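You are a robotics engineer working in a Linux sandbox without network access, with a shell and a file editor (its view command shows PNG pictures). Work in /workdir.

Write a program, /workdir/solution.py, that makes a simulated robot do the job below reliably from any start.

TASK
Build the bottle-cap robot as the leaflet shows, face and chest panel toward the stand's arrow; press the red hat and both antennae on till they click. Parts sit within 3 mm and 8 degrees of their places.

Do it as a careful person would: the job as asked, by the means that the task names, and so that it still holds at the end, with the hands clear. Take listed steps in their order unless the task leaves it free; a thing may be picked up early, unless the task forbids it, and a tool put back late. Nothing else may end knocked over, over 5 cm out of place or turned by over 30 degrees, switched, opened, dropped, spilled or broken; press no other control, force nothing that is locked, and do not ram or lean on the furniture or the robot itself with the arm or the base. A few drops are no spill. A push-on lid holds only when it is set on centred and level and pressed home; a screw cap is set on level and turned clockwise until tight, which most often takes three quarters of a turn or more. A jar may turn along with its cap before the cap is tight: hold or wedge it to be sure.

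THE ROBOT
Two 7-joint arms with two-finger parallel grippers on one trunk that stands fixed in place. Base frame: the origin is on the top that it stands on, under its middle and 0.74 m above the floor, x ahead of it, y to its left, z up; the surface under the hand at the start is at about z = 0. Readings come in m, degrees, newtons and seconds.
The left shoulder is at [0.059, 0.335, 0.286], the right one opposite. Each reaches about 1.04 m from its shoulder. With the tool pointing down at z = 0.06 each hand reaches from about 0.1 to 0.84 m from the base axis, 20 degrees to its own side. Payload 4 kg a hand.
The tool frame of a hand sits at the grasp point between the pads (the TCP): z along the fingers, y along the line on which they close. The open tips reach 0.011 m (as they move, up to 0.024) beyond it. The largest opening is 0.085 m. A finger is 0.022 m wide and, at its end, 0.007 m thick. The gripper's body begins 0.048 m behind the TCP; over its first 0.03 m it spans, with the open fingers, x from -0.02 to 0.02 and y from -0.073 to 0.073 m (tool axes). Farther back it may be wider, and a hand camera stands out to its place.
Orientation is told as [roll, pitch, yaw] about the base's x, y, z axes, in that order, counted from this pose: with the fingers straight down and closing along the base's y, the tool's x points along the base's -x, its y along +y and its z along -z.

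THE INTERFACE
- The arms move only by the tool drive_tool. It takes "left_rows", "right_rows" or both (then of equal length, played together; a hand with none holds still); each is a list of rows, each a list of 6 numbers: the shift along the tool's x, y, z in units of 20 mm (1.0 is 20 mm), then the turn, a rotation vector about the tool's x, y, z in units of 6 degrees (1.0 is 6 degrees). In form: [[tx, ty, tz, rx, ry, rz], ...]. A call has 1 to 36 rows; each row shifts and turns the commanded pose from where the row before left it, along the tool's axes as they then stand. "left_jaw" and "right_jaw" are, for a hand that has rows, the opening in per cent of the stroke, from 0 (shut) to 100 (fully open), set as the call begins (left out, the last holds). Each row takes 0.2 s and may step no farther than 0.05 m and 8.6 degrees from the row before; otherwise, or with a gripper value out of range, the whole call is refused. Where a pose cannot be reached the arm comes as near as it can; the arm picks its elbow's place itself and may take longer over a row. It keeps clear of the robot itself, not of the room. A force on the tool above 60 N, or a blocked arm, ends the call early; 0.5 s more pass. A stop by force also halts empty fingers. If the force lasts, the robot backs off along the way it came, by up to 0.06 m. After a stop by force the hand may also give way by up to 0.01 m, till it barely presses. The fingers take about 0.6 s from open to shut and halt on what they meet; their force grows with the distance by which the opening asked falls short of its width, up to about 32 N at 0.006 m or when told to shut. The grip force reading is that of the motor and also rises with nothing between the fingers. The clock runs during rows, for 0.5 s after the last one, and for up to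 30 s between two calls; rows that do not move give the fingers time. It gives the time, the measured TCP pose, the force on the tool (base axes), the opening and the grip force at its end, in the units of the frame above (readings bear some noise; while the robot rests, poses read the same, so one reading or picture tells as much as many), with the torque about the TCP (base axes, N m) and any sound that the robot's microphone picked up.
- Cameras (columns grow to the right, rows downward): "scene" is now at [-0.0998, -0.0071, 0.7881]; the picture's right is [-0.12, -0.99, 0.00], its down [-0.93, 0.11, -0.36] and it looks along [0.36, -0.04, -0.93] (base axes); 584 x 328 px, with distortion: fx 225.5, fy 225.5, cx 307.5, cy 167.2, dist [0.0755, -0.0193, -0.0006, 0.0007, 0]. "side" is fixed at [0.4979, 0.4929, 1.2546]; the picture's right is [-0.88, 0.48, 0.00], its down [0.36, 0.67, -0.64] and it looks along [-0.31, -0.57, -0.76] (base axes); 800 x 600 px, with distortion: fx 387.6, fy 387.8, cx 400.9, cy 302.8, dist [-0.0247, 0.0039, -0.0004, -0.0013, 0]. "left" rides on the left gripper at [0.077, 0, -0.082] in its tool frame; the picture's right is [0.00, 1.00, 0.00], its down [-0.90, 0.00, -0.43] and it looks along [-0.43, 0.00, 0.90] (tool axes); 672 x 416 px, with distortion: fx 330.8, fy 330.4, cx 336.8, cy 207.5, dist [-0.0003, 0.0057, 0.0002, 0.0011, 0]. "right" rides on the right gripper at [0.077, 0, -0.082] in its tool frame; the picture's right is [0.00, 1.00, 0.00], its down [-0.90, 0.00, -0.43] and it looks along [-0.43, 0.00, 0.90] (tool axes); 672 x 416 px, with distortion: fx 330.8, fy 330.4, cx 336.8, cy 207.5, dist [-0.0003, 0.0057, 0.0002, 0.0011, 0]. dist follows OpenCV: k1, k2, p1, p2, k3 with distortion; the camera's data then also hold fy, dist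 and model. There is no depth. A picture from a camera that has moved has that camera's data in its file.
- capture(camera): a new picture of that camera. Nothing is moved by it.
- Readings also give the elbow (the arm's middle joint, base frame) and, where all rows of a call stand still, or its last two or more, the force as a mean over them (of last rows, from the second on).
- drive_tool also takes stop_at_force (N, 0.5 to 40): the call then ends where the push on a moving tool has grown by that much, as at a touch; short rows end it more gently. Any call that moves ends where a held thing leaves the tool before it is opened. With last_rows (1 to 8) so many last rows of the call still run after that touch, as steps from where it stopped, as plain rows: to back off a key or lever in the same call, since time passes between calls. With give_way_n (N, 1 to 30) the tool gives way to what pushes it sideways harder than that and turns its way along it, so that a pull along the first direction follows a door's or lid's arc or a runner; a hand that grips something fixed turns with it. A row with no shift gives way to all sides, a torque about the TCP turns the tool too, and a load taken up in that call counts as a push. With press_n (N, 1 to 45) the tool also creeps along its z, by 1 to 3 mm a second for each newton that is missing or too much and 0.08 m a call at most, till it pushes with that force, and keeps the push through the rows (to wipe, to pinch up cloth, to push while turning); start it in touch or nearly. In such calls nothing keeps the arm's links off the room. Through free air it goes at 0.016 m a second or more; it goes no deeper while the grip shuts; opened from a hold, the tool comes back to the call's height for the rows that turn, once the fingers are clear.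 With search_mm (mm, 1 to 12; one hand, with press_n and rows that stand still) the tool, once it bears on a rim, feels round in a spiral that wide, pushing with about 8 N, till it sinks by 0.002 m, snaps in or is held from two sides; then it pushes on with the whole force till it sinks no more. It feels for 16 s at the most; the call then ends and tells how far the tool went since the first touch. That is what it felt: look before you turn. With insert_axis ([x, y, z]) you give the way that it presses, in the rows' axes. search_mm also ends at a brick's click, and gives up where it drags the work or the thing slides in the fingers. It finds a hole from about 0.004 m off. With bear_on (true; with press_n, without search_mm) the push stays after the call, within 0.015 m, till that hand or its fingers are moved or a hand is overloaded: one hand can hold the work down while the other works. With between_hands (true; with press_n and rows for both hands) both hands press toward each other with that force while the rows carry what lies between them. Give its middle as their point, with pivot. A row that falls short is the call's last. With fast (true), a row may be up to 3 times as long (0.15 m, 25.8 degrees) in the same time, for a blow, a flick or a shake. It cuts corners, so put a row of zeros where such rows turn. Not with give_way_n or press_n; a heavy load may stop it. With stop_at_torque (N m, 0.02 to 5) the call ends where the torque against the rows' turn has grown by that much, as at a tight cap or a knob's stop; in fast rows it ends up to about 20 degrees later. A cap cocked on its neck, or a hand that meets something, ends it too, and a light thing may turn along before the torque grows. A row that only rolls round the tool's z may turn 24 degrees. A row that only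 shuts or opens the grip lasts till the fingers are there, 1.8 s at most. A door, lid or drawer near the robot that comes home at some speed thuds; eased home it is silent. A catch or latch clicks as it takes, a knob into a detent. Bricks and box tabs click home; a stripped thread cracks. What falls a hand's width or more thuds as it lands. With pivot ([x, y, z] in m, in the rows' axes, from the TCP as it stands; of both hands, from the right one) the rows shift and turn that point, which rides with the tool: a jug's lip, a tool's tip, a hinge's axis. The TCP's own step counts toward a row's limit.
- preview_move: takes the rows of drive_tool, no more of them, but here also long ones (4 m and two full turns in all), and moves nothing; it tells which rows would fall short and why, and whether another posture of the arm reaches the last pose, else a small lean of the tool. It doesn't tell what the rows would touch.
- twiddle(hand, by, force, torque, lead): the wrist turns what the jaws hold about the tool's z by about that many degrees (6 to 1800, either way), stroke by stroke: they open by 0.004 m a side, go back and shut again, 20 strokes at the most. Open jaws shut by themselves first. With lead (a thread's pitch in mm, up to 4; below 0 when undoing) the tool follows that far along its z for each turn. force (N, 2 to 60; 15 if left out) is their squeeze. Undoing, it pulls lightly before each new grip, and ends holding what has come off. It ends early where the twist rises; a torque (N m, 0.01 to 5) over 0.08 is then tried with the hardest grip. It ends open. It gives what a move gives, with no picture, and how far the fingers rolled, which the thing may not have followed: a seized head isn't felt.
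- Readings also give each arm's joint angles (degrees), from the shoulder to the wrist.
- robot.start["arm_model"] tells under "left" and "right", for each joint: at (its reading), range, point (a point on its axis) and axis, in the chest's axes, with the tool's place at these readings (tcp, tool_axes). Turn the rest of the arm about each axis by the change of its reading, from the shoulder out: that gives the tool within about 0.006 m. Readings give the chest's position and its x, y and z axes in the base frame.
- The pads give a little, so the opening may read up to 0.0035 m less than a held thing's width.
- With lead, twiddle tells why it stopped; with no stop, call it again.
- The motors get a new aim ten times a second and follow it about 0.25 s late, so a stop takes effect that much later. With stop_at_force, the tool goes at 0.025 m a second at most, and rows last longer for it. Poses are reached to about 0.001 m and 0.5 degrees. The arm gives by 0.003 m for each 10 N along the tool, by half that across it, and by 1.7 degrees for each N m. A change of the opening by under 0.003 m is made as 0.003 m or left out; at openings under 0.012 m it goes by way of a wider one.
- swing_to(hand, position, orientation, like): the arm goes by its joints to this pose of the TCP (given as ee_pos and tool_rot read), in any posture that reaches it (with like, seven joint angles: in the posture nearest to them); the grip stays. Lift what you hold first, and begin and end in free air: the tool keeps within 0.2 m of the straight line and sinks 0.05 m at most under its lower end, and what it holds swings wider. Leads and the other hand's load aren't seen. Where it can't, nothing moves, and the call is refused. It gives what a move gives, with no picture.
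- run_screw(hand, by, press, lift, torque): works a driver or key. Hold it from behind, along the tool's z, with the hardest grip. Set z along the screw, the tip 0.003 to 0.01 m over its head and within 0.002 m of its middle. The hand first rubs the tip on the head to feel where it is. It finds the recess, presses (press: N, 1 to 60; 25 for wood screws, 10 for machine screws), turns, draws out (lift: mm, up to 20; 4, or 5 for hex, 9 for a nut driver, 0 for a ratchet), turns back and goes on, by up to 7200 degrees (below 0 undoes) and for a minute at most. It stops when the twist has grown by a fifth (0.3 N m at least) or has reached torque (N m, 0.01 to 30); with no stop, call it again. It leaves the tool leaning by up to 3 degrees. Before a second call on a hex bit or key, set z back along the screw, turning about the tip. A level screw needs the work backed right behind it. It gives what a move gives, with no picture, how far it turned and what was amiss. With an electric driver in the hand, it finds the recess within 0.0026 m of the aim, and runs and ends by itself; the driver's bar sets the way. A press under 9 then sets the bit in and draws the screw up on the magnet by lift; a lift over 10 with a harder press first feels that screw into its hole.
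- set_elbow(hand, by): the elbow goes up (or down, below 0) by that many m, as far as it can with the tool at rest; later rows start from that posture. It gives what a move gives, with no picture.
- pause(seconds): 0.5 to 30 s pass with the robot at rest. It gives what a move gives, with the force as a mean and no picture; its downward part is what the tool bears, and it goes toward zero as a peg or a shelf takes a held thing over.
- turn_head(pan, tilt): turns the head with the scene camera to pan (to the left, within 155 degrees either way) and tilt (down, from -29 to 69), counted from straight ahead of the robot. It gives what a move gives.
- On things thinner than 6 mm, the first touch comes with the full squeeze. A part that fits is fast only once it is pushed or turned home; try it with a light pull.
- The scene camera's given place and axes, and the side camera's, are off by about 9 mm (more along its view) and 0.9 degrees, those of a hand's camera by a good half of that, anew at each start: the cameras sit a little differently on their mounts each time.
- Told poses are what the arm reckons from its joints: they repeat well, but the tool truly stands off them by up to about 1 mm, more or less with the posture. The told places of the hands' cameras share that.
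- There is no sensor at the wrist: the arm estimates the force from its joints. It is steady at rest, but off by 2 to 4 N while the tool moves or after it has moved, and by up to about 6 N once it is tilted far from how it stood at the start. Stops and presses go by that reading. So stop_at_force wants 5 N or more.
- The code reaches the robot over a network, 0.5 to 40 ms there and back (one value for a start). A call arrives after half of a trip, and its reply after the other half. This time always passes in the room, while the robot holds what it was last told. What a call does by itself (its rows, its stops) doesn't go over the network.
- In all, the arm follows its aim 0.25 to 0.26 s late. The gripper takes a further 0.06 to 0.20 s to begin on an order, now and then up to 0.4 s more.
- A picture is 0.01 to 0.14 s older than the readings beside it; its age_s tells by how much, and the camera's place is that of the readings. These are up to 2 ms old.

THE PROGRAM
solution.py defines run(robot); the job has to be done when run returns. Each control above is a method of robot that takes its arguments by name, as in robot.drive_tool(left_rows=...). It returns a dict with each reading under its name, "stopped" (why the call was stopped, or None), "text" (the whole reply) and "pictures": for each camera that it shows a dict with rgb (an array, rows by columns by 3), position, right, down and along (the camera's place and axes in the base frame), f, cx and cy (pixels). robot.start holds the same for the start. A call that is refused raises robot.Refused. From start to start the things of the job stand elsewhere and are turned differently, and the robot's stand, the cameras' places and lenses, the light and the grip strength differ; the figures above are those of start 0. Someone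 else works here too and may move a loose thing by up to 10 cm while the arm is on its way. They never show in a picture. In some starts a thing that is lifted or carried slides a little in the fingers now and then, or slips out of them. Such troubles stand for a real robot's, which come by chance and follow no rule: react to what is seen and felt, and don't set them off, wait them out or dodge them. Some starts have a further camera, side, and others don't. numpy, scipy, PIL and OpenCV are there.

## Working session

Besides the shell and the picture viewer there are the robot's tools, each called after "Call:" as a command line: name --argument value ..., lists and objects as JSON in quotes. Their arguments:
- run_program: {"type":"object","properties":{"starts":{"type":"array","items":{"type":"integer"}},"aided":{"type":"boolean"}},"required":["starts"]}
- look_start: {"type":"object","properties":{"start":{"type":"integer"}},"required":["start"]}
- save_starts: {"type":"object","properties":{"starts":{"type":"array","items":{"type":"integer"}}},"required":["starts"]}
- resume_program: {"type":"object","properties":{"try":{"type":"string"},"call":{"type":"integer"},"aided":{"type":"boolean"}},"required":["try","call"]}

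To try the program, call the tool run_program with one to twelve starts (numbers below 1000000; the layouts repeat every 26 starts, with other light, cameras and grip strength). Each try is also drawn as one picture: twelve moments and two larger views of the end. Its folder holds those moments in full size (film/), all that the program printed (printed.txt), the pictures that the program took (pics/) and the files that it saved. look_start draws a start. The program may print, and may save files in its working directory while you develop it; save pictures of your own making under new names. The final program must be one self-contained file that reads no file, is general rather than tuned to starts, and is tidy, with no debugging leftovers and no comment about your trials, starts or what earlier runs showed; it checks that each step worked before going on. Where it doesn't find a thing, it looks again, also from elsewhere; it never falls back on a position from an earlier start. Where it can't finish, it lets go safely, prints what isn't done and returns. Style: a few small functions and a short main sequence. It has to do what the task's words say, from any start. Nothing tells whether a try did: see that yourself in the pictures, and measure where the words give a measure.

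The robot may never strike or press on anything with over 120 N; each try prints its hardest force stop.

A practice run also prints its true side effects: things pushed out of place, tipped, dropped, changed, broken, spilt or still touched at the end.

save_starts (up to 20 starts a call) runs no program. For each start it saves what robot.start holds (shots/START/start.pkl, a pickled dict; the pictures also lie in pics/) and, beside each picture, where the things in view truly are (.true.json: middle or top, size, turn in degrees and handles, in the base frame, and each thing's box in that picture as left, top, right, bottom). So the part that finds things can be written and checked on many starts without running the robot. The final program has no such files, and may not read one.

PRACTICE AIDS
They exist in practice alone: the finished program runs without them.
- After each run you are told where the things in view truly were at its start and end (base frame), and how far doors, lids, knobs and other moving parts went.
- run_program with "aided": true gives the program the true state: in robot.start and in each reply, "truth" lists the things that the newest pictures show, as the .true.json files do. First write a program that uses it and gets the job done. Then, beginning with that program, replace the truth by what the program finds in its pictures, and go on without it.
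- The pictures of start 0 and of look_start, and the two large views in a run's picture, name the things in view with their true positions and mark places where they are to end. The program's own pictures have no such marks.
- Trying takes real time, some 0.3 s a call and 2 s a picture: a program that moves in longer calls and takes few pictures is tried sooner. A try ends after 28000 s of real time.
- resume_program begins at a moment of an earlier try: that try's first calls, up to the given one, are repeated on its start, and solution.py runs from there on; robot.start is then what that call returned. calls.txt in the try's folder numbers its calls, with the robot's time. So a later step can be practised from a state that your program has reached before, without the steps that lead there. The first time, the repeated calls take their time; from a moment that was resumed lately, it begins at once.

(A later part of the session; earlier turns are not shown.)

```bash
cd /workdir && ls -la . src && wc -l src/*.py && cat src/a_geometry.py src/b_parts.py
```

```text
.:
total 216
drwxr-xr-x  9 agent agent  4096 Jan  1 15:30 .
drwxr-xr-x 22 root  root   4096 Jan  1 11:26 ..
drwxr-xr-x  2 agent agent  4096 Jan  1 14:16 __pycache__
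-rw-r--r--  1 agent agent   815 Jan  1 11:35 alltruth.py
-rwxr-xr-x  1 agent agent   194 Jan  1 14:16 build.sh
-rw-r--r--  1 agent agent   459 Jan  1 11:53 crop.py
-rw-r--r--  1 agent agent  3305 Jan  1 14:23 dev.py
-rw-r--r--  1 agent agent  1009 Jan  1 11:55 g1.py
-rw-r--r--  1 agent agent  3517 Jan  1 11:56 g2.py
-rw-r--r--  1 agent agent  1352 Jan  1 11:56 g3.py
-rw-r--r--  1 agent agent  1220 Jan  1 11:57 g4.py
-rw-r--r--  1 agent agent   857 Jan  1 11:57 g5.py
-rw-r--r--  1 agent agent   938 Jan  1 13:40 g6.py
-rw-r--r--  1 agent agent  4975 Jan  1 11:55 geo.py
-rw-r--r--  1 agent agent  1373 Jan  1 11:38 lib0.py
-rw-r--r--  1 agent agent  3268 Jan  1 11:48 lib1.py
-rw-r--r--  1 agent agent   613 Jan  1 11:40 mont.py
-rw-r--r--  1 agent agent   446 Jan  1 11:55 mounts0.pkl
drwxr-xr-x  2 agent agent  4096 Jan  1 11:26 pics
drwxr-xr-x 12 agent agent  4096 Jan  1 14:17 runs
drwxr-xr-x 28 agent agent  4096 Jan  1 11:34 shots
-rw-r--r--  1 agent agent  1572 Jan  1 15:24 sim.py
-rw-r--r--  1 agent agent 46609 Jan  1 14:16 solution.py
drwxr-xr-x  2 agent agent  4096 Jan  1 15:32 src
drwxr-xr-x  3 agent agent  4096 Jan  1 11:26 start0
-rw-r--r--  1 agent agent   995 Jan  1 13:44 t1.py
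-rw-r--r--  1 agent agent   933 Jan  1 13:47 t2.py
-rw-r--r--  1 agent agent   906 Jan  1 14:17 t3.py
-rw-r--r--  1 agent agent   263 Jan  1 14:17 t4.py
-rw-r--r--  1 agent agent   761 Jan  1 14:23 t5.py
-rw-r--r--  1 agent agent  1372 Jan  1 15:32 t6.py
-rw-r--r--  1 agent agent   813 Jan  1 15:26 t7.py
-rw-r--r--  1 agent agent  1115 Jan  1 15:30 t8.py
-rw-r--r--  1 agent agent  1114 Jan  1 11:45 topview.py
-rw-r--r--  1 agent agent  9143 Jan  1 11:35 truth.txt
drwxr-xr-x  2 agent agent  4096 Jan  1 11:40 v
-rw-r--r--  1 agent agent  6996 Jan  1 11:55 vis0.py
-rw-r--r--  1 agent agent    42 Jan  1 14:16 x_survey.py

src:
total 72
drwxr-xr-x 2 agent agent  4096 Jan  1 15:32 .
drwxr-xr-x 9 agent agent  4096 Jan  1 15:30 ..
-rw-r--r-- 1 agent agent  7298 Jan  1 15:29 a_geometry.py
-rw-r--r-- 1 agent agent  8190 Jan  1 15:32 b_parts.py
-rw-r--r-- 1 agent agent 13173 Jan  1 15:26 c_vision.py
-rw-r--r-- 1 agent agent  6394 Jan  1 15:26 d_arm.py
-rw-r--r-- 1 agent agent 10536 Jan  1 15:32 e_bench.py
-rw-r--r-- 1 agent agent  4134 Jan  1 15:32 f_plan.py
-rw-r--r-- 1 agent agent  3435 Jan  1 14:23 z_dev.py
  174 src/a_geometry.py
  150 src/b_parts.py
  251 src/c_vision.py
  124 src/d_arm.py
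  204 src/e_bench.py
   90 src/f_plan.py
   60 src/z_dev.py
 1053 total
"""Builds the bottle-cap robot on its stand, in the order of the leaflet.

Things are found by fitting their outlines to the pictures of the hand cameras. Each part is
measured in the fingers, together with its seat, just before it goes on, and looked at afterwards.
Lengths are in mm and angles in degrees; a pose is a 4 x 4 matrix in the base frame.
"""
import copy
from collections import namedtuple
from dataclasses import dataclass
from functools import lru_cache
from itertools import chain, product

import cv2
import numpy as np
from numpy.linalg import inv, norm
from scipy.spatial import ConvexHull
from scipy.spatial.transform import Rotation


class Snag(Exception):
    """An attempt went wrong; the step may be tried again."""


class Lost(Exception):
    """The job cannot go on."""


# ---------------------------------------------------------------- geometry

def shift(x=0, y=0, z=0):
    pose = np.eye(4)
    pose[:3, 3] = x, y, z
    return pose


def turn(axes, angles):
    pose = np.eye(4)
    pose[:3, :3] = Rotation.from_euler(axes, angles, degrees=True).as_matrix()
    return pose


def twist(change):
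    """The pose for a small shift and a rotation vector, six numbers in all."""
    pose = shift(*change[:3])
    pose[:3, :3] = cv2.Rodrigues(np.radians(change[3:]))[0]
    return pose


def apply(pose, points):
    return np.asarray(points) @ pose[:3, :3].T + pose[:3, 3]


def raised(pose, height):
    return shift(z=height) @ pose


def between(a, b):
    """The rotation vector that turns pose a into pose b, in a's axes."""
    return Rotation.from_matrix(a[:3, :3].T @ b[:3, :3]).as_rotvec(degrees=True)


def unit(vectors):
    return vectors / np.maximum(norm(vectors, axis=-1, keepdims=True), 1e-12)


def ramp(value, zero, one):
    return np.clip((value - zero) / (one - zero), 0, 1)


def lathe(*profile, x=0, y=0, sides=24):
    """Corners of a round solid from (radius, height) pairs."""
    angles = np.arange(sides) * 2 * np.pi / sides
    ring = np.c_[np.cos(angles), np.sin(angles)] * 2 / (1 + np.cos(np.pi / sides))
    return np.vstack([np.c_[ring * radius + (x, y), np.full(sides, z)] for radius, z in profile])


def slab(width, depth, bottom, top, corner=0, x=0, y=0):
    """Corners of a box whose upright edges may be rounded."""
    arc = np.radians(np.linspace(0, 90, 7))
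    quarter = np.c_[width / 2 - corner + corner * np.cos(arc), depth / 2 - corner + corner * np.sin(arc)]
    return np.array([[x + a * u, y + b * v, z] for (u, v), a, b, z in product(quarter, (1, -1), (1, -1), (bottom, top))])


def mark(outline, z):
    """A flat mark or hole, seen only from above."""
    outline = np.asarray(outline, float)[:, :2]
    return np.vstack([np.c_[outline, np.full(len(outline), z + 0.02)], [*outline.mean(0), z + 0.1]])


def disc(radius, z, x=0, y=0):
    return mark(lathe((radius, 0), x=x, y=y, sides=16), z)


def dowel(bottom, top, x=0):
    return lathe((3, bottom), (3, top - 3), (1.8, top - 0.4), x=x, sides=12)


def edge_samples(hull, pitch):
    """Rows of point, direction, the normals of both faces and length, along a hull's edges."""
    normals = hull.equations[:, :3]
    for face, (triangle, neighbours) in enumerate(zip(hull.simplices, hull.neighbors)):
        for corner, other in enumerate(neighbours):
            if other > face and normals[face] @ normals[other] < 1 - 1e-7:
                a, b = hull.points[np.delete(triangle, corner)]
                count = max(1, round(norm(b - a) / pitch))
                for part in (np.arange(count) + 0.5) / count:
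                    yield [*(a + part * (b - a)), *unit(b - a), *normals[face], *normals[other], norm(b - a) / count]


class Shape:
    """A rigid form made of (colour, corners) convex solids; those of colour None aren't looked for."""

    def __init__(self, *solids, pitch=2.5):
        hulls = [ConvexHull(corners) for _, corners in solids]
        boxes = [np.c_[np.r_[np.eye(3), -np.eye(3)], np.r_[-hull.max_bound, hull.min_bound]] for hull in hulls]
        planes = [np.unique(np.r_[hull.equations, box].round(6), axis=0) for hull, box in zip(hulls, boxes)]
        self.planes = np.vstack(planes)
        self.first_plane = np.cumsum([0] + [len(p) for p in planes[:-1]])
        edges = [np.array(list(edge_samples(hull, pitch))) for hull in hulls]
        counts = [len(e) for e in edges]
        self.points, self.along, self.face_a, self.face_b, self.length = np.split(np.vstack(edges), [3, 6, 9, 12], axis=1)
        self.colour = np.repeat([colour or '' for colour, _ in solids], counts)
        self.corners = np.vstack([hull.points[hull.vertices] for hull in hulls])
        skin = np.vstack([self.corners, self.points])
        self.skin = skin[np.unique(np.round(skin / 2), axis=0, return_index=True)[1]]
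        self.low, self.high = self.corners.min(0), self.corners.max(0)
        self.middle, self.radius = (self.low + self.high) / 2, norm(self.high - self.low) / 2

    def hides(self, eye, points, grow):
        """Which of the points the shape, grown by so much, hides from the eye."""
        rate = (points - eye) @ self.planes[:, :3].T + 1e-12
        crossing = (grow - self.planes[:, :3] @ eye - self.planes[:, 3]) / rate
        enter = np.maximum.reduceat(np.where(rate < 0, crossing, 0), self.first_plane, axis=1)
        leave = np.minimum.reduceat(np.where(rate > 0, crossing, 1), self.first_plane, axis=1)
        return (np.minimum(leave, 1) - np.maximum(enter, 0) > 0.004).any(1)

    def outline(self, eye):
        """The edge samples that the eye sees, and which of them lie on a silhouette."""
        a, b = (((eye - self.points) * face).sum(1) > 0 for face in (self.face_a, self.face_b))
        sharp = (self.face_a * self.face_b).sum(1) < 0.5
        seen = np.flatnonzero(((a != b) | (a & sharp)) & (self.colour != ''))
        seen = seen[~self.hides(eye, self.points[seen], -0.03)]
        return seen, (a != b)[seen]


class Placed:
    """A shape at a pose."""

    def __init__(self, shape, pose):
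        self.shape, self.pose, self.back = shape, pose, inv(pose)
        self.middle, self.skin = apply(pose, shape.middle), apply(pose, shape.skin)
        corners = apply(pose, shape.corners)
        self.low, self.high = corners.min(0), corners.max(0)

    def distance(self, points, far):
        """The least distance of points from the shape (below 0 inside it), but at most far."""
        shape, points = self.shape, apply(self.back, points)
        points = points[(abs(points - shape.middle) < shape.high - shape.middle + far).all(1)]
        over = points @ shape.planes[:, :3].T + shape.planes[:, 3]
        return np.maximum.reduceat(over, shape.first_plane, axis=1).min(initial=far)


def clearance(shapes, obstacles, far=20, touch=-np.inf):
    """The least distance between two lists of placed shapes, but at most far; the search ends at touch."""
    low, high = np.array([o.low for o in obstacles]), np.array([o.high for o in obstacles])
    for shape in shapes:
        for near in np.flatnonzero(((low < shape.high + far) & (high > shape.low - far)).all(1)):
            other = obstacles[near]
            far = min(far, other.distance(shape.skin, max(far, 0)), shape.distance(other.skin, max(far, 0)))
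            if far <= touch:
                return far
    return far


# ---------------------------------------------------------------- the hand and the kit

def blank(*solids, pitch=8):
    """A shape that only has to be kept clear of."""
    return Shape(*[(None, corners) for corners in solids], pitch=pitch)


def fingertip(opening):
    """How far the tips reach beyond the tool point."""
    return np.sqrt(54 ** 2 - (opening - 13) ** 2 / 4) - 29.8


@lru_cache(maxsize=None)
def fingers(opening):
    pad, tip = opening / 2, fingertip(opening)
    finger = [(pad, tip), (pad + 7, tip), (pad + 13, tip - 11), (pad + 15, tip - 40), (pad, tip - 40)]
    links = [(pad + 2, tip - 42), (pad + 20, tip - 38), (pad + 34, tip - 48), (50 + pad / 2, -58), (50 + pad / 2, -85), (8, -48), (8, -85)]
    solids = [np.array([[x, side * y, z] for x in (-half, half) for y, z in profile])
              for half, profile in ((11, finger), (19, links)) for side in (1, -1)]
    return blank(*solids, pitch=6)


PALM = blank(slab(40, 70, -85, -48), slab(24, 40, -125, -75, x=-44), slab(39, 46, -118, -72, x=81), slab(50, 96, -175, -118, x=58))
WRIST = blank(lathe((38, -78), (48, -160), (48, -360), sides=12), pitch=16)
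Grip = namedtuple('Grip', 'pose width cost')   # the tool's pose in the part's frame


def grips(width, angle, tip_x, tip_z, cost):
    """The grips, camera to either side, with the tool tilted by angle from the part's downward axis."""
    tips = shift(tip_x, 0, tip_z) @ turn('y', -angle)
    return [Grip(tips @ turn('xz', (180, camera)) @ shift(z=-fingertip(width)), width, cost) for camera in (0, 180)]


def top_grips(width, lowest, cost=0):
    """Grips from above, the fingers' lowest corner at the given height."""
    return [g for angle in (0, 15, 25, 35) for g in grips(width, angle, min(angle, 5), lowest + 11 * np.sin(np.radians(angle)), cost + angle / 20)]


def both_ways(found):
    return found + [grip._replace(pose=turn('z', 180) @ grip.pose) for grip in found]


def side_grips(width, height, bite, angles=(45, 60, 75, 90, 105, 120, 135), cost=0):
    """Grips for a lying part: a corner of the pads goes bite past its axis, the contact centred at height."""
    found = []
    for angle in angles:
        slope = np.radians(min(angle, 180 - angle))
        corner = (min(bite * np.tan(slope), 22 * np.sin(slope)) - bite / np.tan(slope)) / 2
        along = (corner - 11 * np.sin(slope)) * (1 if angle <= 90 else -1)
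        found += grips(width, angle, bite - 11 * np.cos(slope), height + along, cost + abs(angle - 45) / 60)
    return found


def end_grips(length):
    """Grips that take a lying part by its two ends, in the middle of the pads or near a corner."""
    across = shift(z=length / 2) @ turn('x', 90)
    return [g._replace(pose=across @ g.pose) for aside in (0, -8, 8) for g in grips(length, 90, 3, aside, 1 + abs(aside) / 16)]


@dataclass(eq=False)
class Kind:
    name: str
    shape: Shape
    seeds: list = ()    # (colour, middle, least and greatest area) of patches that give it away
    rests: list = ()    # the poses in which it may lie on the table, the steadiest first
    grips: list = ()
    rescues: list = ()  # further grips, good enough to get it out of a tight spot
    round: bool = False


class Thing(Placed):
    def __init__(self, kind, pose):
        super().__init__(kind.shape, pose)
        self.kind = kind


def lying(tilt, height):
    return shift(z=height) @ turn('y', tilt)


def cap(name, colour, radius, height, lowest):
    shape = Shape((colour, lathe((radius - 0.8, 0), (radius, 1), (radius, height - 1.3), (radius - 1, height - 0.2))),
                  ('hole', disc(3.75, height - 0.2)))
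    return Kind(name, shape, [(colour, (0, 0, height / 2), radius ** 2, 8 * radius ** 2)], [shift(), lying(90, radius)],
                top_grips(2 * radius, lowest) + side_grips(2 * radius, height / 2, 9, cost=1), end_grips(height), round=True)


def facing(corners):
    """A mark put on the front (-y) of a part."""
    return apply(turn('x', 90), corners)


STAND = Kind('stand', Shape(
    (None, slab(124, 80, 0, 15.6, 21.5)), ('green', slab(119.2, 74.9, 16.1, 16.2, 19.5)),
    ('wood', dowel(16.2, 102, -22.1)), ('wood', dowel(16.2, 102, 22.1)),
    ('white', mark([(-4.1, -12), (4.1, -12), (4.1, -22.1), (-4.1, -22.1)], 16.2)),
    ('white', mark([(-11.4, -22.1), (11.4, -22.1), (0, -35.5)], 16.2))),
    [('green', (0, 0, 16), 2500, 11000)], [shift()])
BLOCKS = [slab(side, side, 4, top, x=x, y=-55) for x, side, top in ((-115, 23.3, 28), (-55, 23.3, 28), (0, 15.7, 15.7), (50.5, 15.7, 15.7))]
TRAY = Kind('tray', Shape(('wood', slab(306, 216, 13.4, 13.5, 12)), *[('wood', block) for block in BLOCKS], pitch=4),
            [('wood', (0, 0, 4), 20000, 80000)], [shift()])
WIDE_CAP = cap('wide cap', 'black', 19, 14, 4)
BLUE_LEG = cap('blue leg piece', 'blue', 15, 24, 9)
ORANGE_LEG = cap('orange leg piece', 'orange', 15, 24, 9)
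NECK = cap('neck cap', 'purple', 15, 12, 2.5)
BODY = Kind('body', Shape(
    ('yellow', np.vstack([slab(70, 36.2, 0, 60, 1.5), slab(75, 41.2, 2.5, 57.5, 4)])),
    ('wood', slab(132.2, 21.8, 60, 65)), ('wood', dowel(65, 127)),
    ('hole', disc(6.9, 65, -53.2)), ('hole', disc(6.9, 65, 53.2)),
    ('black', facing(mark(slab(59, 44.2, 0, 1, 4, y=28.4), 20.6)))),
    [('yellow', (0, 0, 35), 700, 7000)], [shift()],
    both_ways(grips(42, 0, 26, 45, 0.5) + grips(42, 15, -14, 45, 0.3) + grips(42, 30, -14, 45, 1.5)))
HEAD = Kind('head', Shape(
    ('white', slab(60.2, 42, 0, 40)), ('black', disc(3.75, 40)), ('black', disc(2.75, 40, -22.1)), ('black', disc(2.75, 40, 22.1)),
    ('blue', facing(disc(8.2, 21, -12.5, 20.3))), ('blue', facing(disc(8.2, 21, 12.5, 20.3)))),
    [('white', (0, 0, 30), 1500, 6000), ('black', (0, 0, 40), 22, 70)], [shift()], both_ways(top_grips(42, 19)))
HAT = Kind('hat', Shape(('red', lathe((11, 0), (8.1, 16.2), (6.9, 17.7)))),
           [('red', (0, 0, 8), 150, 800)], [shift(), lying(100, 10.8)], top_grips(20.5, 2.5) + grips(20.5, 0, 6, 2.5, 0.5) + top_grips(19, 7, cost=1) + side_grips(20, 8, 6, cost=1),
           top_grips(18, 11.5, cost=1) + side_grips(20, 8, 2.5, cost=1) + end_grips(17.7), round=True)
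ARM = Kind('arm', Shape(
    ('red', lathe((2.6, 0), (3.6, 1), (5.5, 7.7), (6.05, 15.4))), ('white', lathe((6.05, 15.4), (6.05, 50.2))),
    ('red', lathe((14, 50.2), (14, 61), (13, 62)))),
    [('red', (0, 0, 56), 200, 1200)], [lying(79.5, 4), lying(105, 29), shift()],
    top_grips(28, 52) + side_grips(28, 56, 8, (30, 45, 60, 75, 90, 105, 120, 135)),
    side_grips(28, 56, 2.5) + end_grips(62) + [g for height in (18, 28, 37) for g in side_grips(12, height, 3, cost=1)], round=True)
ANTENNA = Kind('antenna', Shape(
    ('wood', lathe((1.3, 0), (2.1, 1.5), (2.1, 8.5), sides=12)), ('green', lathe((5.8, 8.5), (5.8, 24.6), (2.9, 30.7))),
    ('red', lathe(*[(5.85 * np.sin(a), 35.8 + 5.85 * np.cos(a)) for a in np.linspace(0.15, np.pi - 0.15, 8)], sides=16))),
    [('green', (0, 0, 18), 60, 450)], [lying(90, 5.8), lying(112, 14), lying(68, 0)],
    side_grips(11.6, 21.5, 4.8, (45,)) + side_grips(11.6, 19, 4.8, cost=0.5),
    end_grips(41.6) + [g for height in (10, 19, 37) for g in side_grips(11.6, height, 3, cost=1)] + side_grips(4.2, -1, 3, (90,), 2), round=True)
PARTS = [BODY, HEAD, ARM, WIDE_CAP, BLUE_LEG, ORANGE_LEG, NECK, HAT, ANTENNA]

# A part's seat is given in the frame of its base. It slides there from the height entry and is
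# let go one of drops above the seat.
Step = namedtuple('Step', 'kind base seat entry drops clicks')
DOWELS, ARM_HOLES = (-22.1, 22.1), (-53.2, 53.2)
STEPS = [
    *[Step(WIDE_CAP, STAND, shift(x, 0, 18), 102, (0.5, 6, 12, 16, 22), False) for x in DOWELS],
    *[Step(BLUE_LEG, STAND, shift(x, 0, 32), 102, (0.5, 6, 14), False) for x in DOWELS],
    *[Step(ORANGE_LEG, STAND, shift(x, 0, 56), 102, (0.5, 6, 14), False) for x in DOWELS],
    Step(BODY, STAND, shift(z=80), 102, (0,), False),
    *[Step(ARM, BODY, shift(x, 0, 14.8), 65, (0.5, 4, 9, 15, 22), False) for x in ARM_HOLES],
    Step(NECK, BODY, shift(z=65), 127, (0.5, 4, 10), False),
    Step(HEAD, BODY, shift(z=77), 127, (0,), False),
    Step(HAT, HEAD, shift(z=40), 50, (1.5, 3), True),
    *[Step(ANTENNA, HEAD, shift(x, 0, 31.5), 40, (1.5, 3, 4.5), True) for x in DOWELS],
]
```

```bash
cd /workdir && cat src/c_vision.py
```

```text
# ---------------------------------------------------------------- seeing

HUES = {'red': (0, 12, 0.5), 'orange': (25, 10, 0.55), 'yellow': (46, 8, 0.6), 'green': (125, 28, 0.3),
        'blue': (221, 14, 0.45), 'purple': (277, 20, 0.33), 'wood': (34, 14, 0.22)}   # hue, its spread, least saturation
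Edges = namedtuple('Edges', 'points found normal offset weight size')


def colour_cast(rgb):
    """The colour of the bright, dull surfaces in a picture, at unit brightness."""
    smooth = cv2.blur(rgb.astype(np.float32), (5, 5))
    _, saturation, value = cv2.split(cv2.cvtColor(smooth, cv2.COLOR_RGB2HSV))
    bright = (value >= np.percentile(value, 45)) & (value <= max(245, np.percentile(value, 55)))
    white = np.median(smooth[bright & (saturation <= np.median(saturation[bright]))], axis=0)
    return white / white.max()


def sample(image, pixels):
    pixels = pixels.astype(np.float32)
    return cv2.remap(image, pixels[..., 0], pixels[..., 1], cv2.INTER_LINEAR, borderMode=cv2.BORDER_CONSTANT)


class Shot:
    """A picture of a hand camera, free of distortion and colour cast."""

    def __init__(self, picture, arm):
        self.arm, self.tool = arm, arm.tool
        self.focal, self.centre = np.array([picture['f'], picture['fy']]), np.array([picture['cx'], picture['cy']])
        lens = np.array([[picture['f'], 0, picture['cx']], [0, picture['fy'], picture['cy']], [0, 0, 1]])
        self.size = picture['rgb'].shape[1::-1]
        grid = cv2.initUndistortRectifyMap(lens, np.array(picture['dist'], float), None, lens, self.size, cv2.CV_32FC1)
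        rgb = cv2.remap(picture['rgb'].astype(np.float32), *grid, cv2.INTER_CUBIC, borderMode=cv2.BORDER_REPLICATE)
        rgb /= np.median(arm.casts, axis=0).astype(np.float32)
        self.rgb = rgb / np.float32(np.percentile(rgb.max(2), 75))
        self.hsv = cv2.split(cv2.cvtColor(np.maximum(cv2.GaussianBlur(self.rgb, (0, 0), 0.7), 0.004), cv2.COLOR_RGB2HSV))
        self.maps = {}
        self.hand = [Placed(fingers(round(arm.opening)), arm.tool), *arm.burden(arm.tool)]

    @property
    def camera(self):
        return self.tool @ self.arm.mount

    def in_hand(self):
        """The same picture, with the tool's frame for the world's."""
        shot = copy.copy(self)
        shot.tool, shot.hand = np.eye(4), [Placed(self.hand[0].shape, np.eye(4))]
        return shot

    def pixels(self, points, camera=None):
        seen = apply(inv(self.camera if camera is None else camera), points)
        return seen[..., :2] / np.maximum(seen[..., 2:], 1) * self.focal + self.centre

    def map(self, colour):
        """How much each pixel looks like the colour, from 0 to 1."""
        if colour not in self.maps:
            hue, saturation, value = self.hsv
            if colour in HUES:
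                middle, spread, least = HUES[colour]
                like = ramp(abs((hue - middle + 180) % 360 - 180), spread + 6, spread - 2) * ramp(saturation, least - 0.12, least + 0.03)
            elif colour == 'white':
                like = ramp(saturation, 0.28, 0.12) * ramp(value, 0.25, 0.45)
            else:
                like = ramp(value, 0.6, 0.35) if colour == 'black' else np.full_like(value, 0.5)
            self.maps[colour] = like
        return self.maps[colour]

    def shows(self, points, others):
        """Which points lie in the picture, hidden neither by the hand nor by the other things."""
        pixels, eye = self.pixels(points), self.camera[:3, 3]
        free = ((pixels > 3) & (pixels < np.subtract(self.size, 4))).all(1)
        rays = unit(points - eye)
        for thing, grow in [(part, 1.5) for part in self.hand] + [(other, 0.5) for other in others]:
            middle = thing.middle - eye
            near = free & (middle @ middle - (rays @ middle) ** 2 < (thing.shape.radius + grow) ** 2)
            if near.any():
                free[near] = ~thing.shape.hides(apply(thing.back, eye), apply(thing.back, points[near]), grow)
        return free


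def expect(shape, pose, shot, others):
    """The outline that a picture should show: its samples, their pixels, outward normals and lengths."""
    index, rim = shape.outline(apply(inv(pose), shot.camera[:3, 3]))
    shown = shot.shows(apply(pose, shape.points[index]), others)
    index, rim = index[shown], rim[shown]
    at, ahead, out = (shot.pixels(apply(pose, shape.points[index] + 0.1 * way))
                      for way in (0, shape.along[index], unit(shape.face_a[index] + shape.face_b[index])))
    normal = unit(ahead - at)[:, ::-1] * (1, -1)
    normal *= np.where(((out - at) * normal).sum(1, keepdims=True) < 0, -1, 1)
    size = np.minimum(norm(ahead - at, axis=1) * shape.length[index, 0] * 10 / 3, 1) * np.where(rim, 1, 0.4)
    return index, rim, at, normal, size


def colour_match(colours, shot, pixels):
    """How much each row of pixels looks like that row's colour."""
    like = np.zeros(pixels.shape[:2])
    for colour in set(colours):
        like[colours == colour] = sample(shot.map(colour), pixels[colours == colour])
    return like


def find_edges(shape, pose, shot, reach, others):
    """Looks across the expected outline, up to reach pixels, for the picture's edges."""
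    index, rim, at, normal, size = expect(shape, pose, shot, others)
    if len(index) < 4:
        return None
    steps = np.arange(-reach - 2, reach + 2.1, 0.5)
    lines = at[:, None] + steps[:, None] * normal[:, None]
    profile = sum(sample(shot.rgb, lines + k * normal[:, None, ::-1] * (1, -1)) for k in (-1, 0, 1)) / 3
    slope = norm(profile[:, 5:-3] - profile[:, 3:-5], axis=2)
    like = colour_match(shape.colour[index], shot, lines)
    fitting = (0.15 + like[:, :-8]) * np.where(rim[:, None], 1.25 - like[:, 8:], 0.25 + like[:, 8:])
    peak = np.pad((slope[:, 1:-1] >= slope[:, :-2]) & (slope[:, 1:-1] > slope[:, 2:]), ((0, 0), (1, 1)))
    merit = np.sqrt(slope) * fitting * peak * np.exp(-0.8 * (steps[4:-4] / reach) ** 2)
    rows, best = np.arange(len(index)), np.clip(merit.argmax(1), 1, merit.shape[1] - 2)
    before, top, after = (slope[rows, best + k] for k in (-1, 0, 1))
    offset = steps[4:-4][best] + 0.25 * np.clip((before - after) / np.minimum(before - 2 * top + after, -1e-9), -2, 2)
    weight = ramp(top, 0.015, 0.07) * ramp(fitting[rows, best], 0.1, 0.55) * peak[rows, best]
    return Edges(shape.points[index], at + offset[:, None] * normal, normal, offset, weight, size)


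def misses(edges, pixels, reach):
    """Weighted distances of the pixels from the edges that were found."""
    trust = edges.weight * edges.size / (1 + (3 * edges.offset / reach) ** 2)
    return ((pixels - edges.found) * edges.normal).sum(1) * np.sqrt(trust)


def improve(misfit, guess):
    """One Gauss-Newton step."""
    now = misfit(guess)
    slopes = np.array([misfit(guess + step) - now for step in np.eye(len(guess)) * 1e-4]).T / 1e-4
    return guess - np.linalg.lstsq(slopes, now, rcond=None)[0]


def fit(shape, pose, shots, doubt, others=(), reaches=(8, 6, 4, 3, 2, 2)):
    """Moves a pose onto the pictures; doubt tells how far it may be off, along and about the world's axes."""
    middle = shift(*apply(pose, shape.middle))
    rest, change = inv(middle) @ pose, np.zeros(6)
    for reach in reaches:
        found = [(shot, find_edges(shape, pose, shot, reach, others)) for shot in shots]

        def misfit(x):
            trial = middle @ twist(x) @ rest
            return np.concatenate([x / doubt, *[misses(e, shot.pixels(apply(trial, e.points)), reach) for shot, e in found if e]])
        change = improve(misfit, change)
        pose = middle @ twist(change) @ rest
    return pose


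def support(shape, pose, shots, others=()):
    """For each picture, the lengths of outline that it bears out, give or take a pixel or two, and that it should show."""
    lengths = np.zeros((len(shots), 2))
    for row, edges in zip(lengths, (find_edges(shape, pose, shot, 4, others) for shot in shots)):
        if edges:
            pull = edges.normal.T * edges.weight * edges.size * np.exp(-(edges.offset / 3) ** 2)
            rest = edges.offset - edges.normal @ np.linalg.solve(pull @ edges.normal + 2 * np.eye(2), pull @ edges.offset)
            row[:] = edges.size @ (edges.weight * np.exp(-(rest / 1.5) ** 2)), edges.size.sum()
    return lengths


def evidence(lengths):
    borne, due = lengths.sum(0)
    return (borne - 0.4 * due) / np.sqrt(due + 10)


def confirmed(lengths, times=1):
    return ((lengths[:, 0] > 0.45 * lengths[:, 1]) & (lengths[:, 0] > 6)).sum() >= times and evidence(lengths) > 0


def doubt_at_rest(pose):
    """A thing that stands on the table is level; one that lies may lean on something."""
    return np.array([10, 10, 3, 0.3, 0.3, 15] if abs(pose[2, 2]) > 0.99 else [10, 10, 5, 12, 12, 20])


def patches(shot, colour, height, least, most, others):
    """Middles of the patches of a colour that have the right area if they lie at that height."""
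    _, _, stats, middles = cv2.connectedComponentsWithStats((shot.map(colour) > 0.5).astype(np.uint8))
    rays = np.c_[(middles[1:] - shot.centre) / shot.focal, np.ones(len(middles) - 1)] @ shot.camera[:3, :3].T
    depths = (height - shot.camera[2, 3]) / np.minimum(rays[:, 2], -1e-6)
    points = shot.camera[:3, 3] + depths[:, None] * rays
    areas = stats[1:, 4] * depths ** 2 / shot.focal.prod() / norm(rays, axis=1)
    points = points[(least < areas) & (areas < most) & (abs(points[:, :2] - (240, 0)) < (320, 800)).all(1)]
    return points[shot.shows(points, others)]


def likeness(shape, pose, shot, slips):
    """How sharply the colours end at the outline, with the pose shifted by each of the slips."""
    index, rim, at, normal, size = expect(shape, pose, shot, ())
    middle = apply(pose, shape.middle)
    at = at[:, None] + shot.pixels(middle + slips) - shot.pixels(middle)
    across = normal[:, None] * shot.focal[0] * shape.radius / norm(middle - shot.camera[:3, 3])
    contrast = sum(colour_match(shape.colour[index], shot, at - depth * across) - colour_match(shape.colour[index], shot, at + depth * across)
                   for depth in (0.04, 0.1))
    return (size * rim) @ contrast


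def guesses(kind, shot, others):
    """Rough poses of a kind of thing that a picture suggests."""
    steps = np.linspace(-1, 1, 3 if kind.round else 9) * (0.08 if kind.round else 0.25) * kind.shape.radius
    slips = np.array(list(product(steps, steps, [0])))
    for (colour, seed, least, most), rest in product(kind.seeds, kind.rests):
        seed = apply(rest, seed)
        yaws = [0] if kind.round and abs(rest[2, 2]) > 0.99 else range(0, 360, 15 if kind.round else 8)
        for x, y, _ in patches(shot, colour, seed[2] + 2, least, most, others):
            poses = [shift(x, y) @ turn('z', yaw) @ shift(-seed[0], -seed[1], 2) @ rest for yaw in yaws]
            scores = np.array([likeness(kind.shape, pose, shot, slips) for pose in poses])
            which, slip = np.unravel_index(scores.argmax(), scores.shape)
            best = shift(*slips[slip]) @ poses[which]
            yield best
            if not kind.round:
                yield best @ turn('z', 180)


def alike(a, b):
    axis = 2 if a.kind.round else 1
    return norm(a.middle - b.middle) < 6 and norm(a.pose[:3, axis] - b.pose[:3, axis]) < 0.25


def detect(kind, shots, others=(), times=2):
    """Things of a kind that at least so many pictures show, each with its evidence."""
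    found, tried, plain = [], [], []
    for shot in shots:
        for pose in guesses(kind, shot, [*others, *plain]):
            guess = Thing(kind, fit(kind.shape, pose, [shot], doubt_at_rest(pose), others, (12, 8, 5, 3)))
            if confirmed(support(kind.shape, guess.pose, [shot], others)) and not any(alike(guess, thing) for thing in tried):
                thing = Thing(kind, fit(kind.shape, guess.pose, shots, doubt_at_rest(pose), others))
                lengths = support(kind.shape, thing.pose, shots, others)
                tried.append(thing)
                if confirmed(lengths, times) and abs(thing.pose[2, 2] - pose[2, 2]) < 0.5:
                    found.append((evidence(lengths), thing))
                    if lengths[:, 0].sum() > 0.62 * lengths[:, 1].sum():
                        plain.append(thing)
    return sorted(found, key=lambda pair: -pair[0])


def calibrate(arm, sightings):
    """Finds how the camera really sits on the hand, from (picture, pose of the stand in it) pairs."""
    stand, mount = sightings[-1][1], arm.mount
    found = [(shot, find_edges(STAND.shape, pose, shot, 2, ())) for shot, pose in sightings]
    doubt = np.array([10, 10, 10, 1, 1, 1] + [30, 30, 1e3, 0.1, 0.1, 10] + [0.4] * 3 * len(found))

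    def misfit(x):
        pose = stand @ twist(x[6:12])
        views = [misses(e, shot.pixels(apply(pose, e.points), shift(*sway) @ shot.tool @ mount @ twist(x[:6])), 2)
                 for (shot, e), sway in zip(found, x[12:].reshape(-1, 3))]
        return np.concatenate([x / doubt, pose[2, :2] / 0.002, [pose[2, 3] / 0.1], *views])
    change = np.zeros(len(doubt))
    for _ in range(4):
        change = improve(misfit, change)
    arm.mount = mount @ twist(change[:6])
    return stand @ twist(change[6:12])
```

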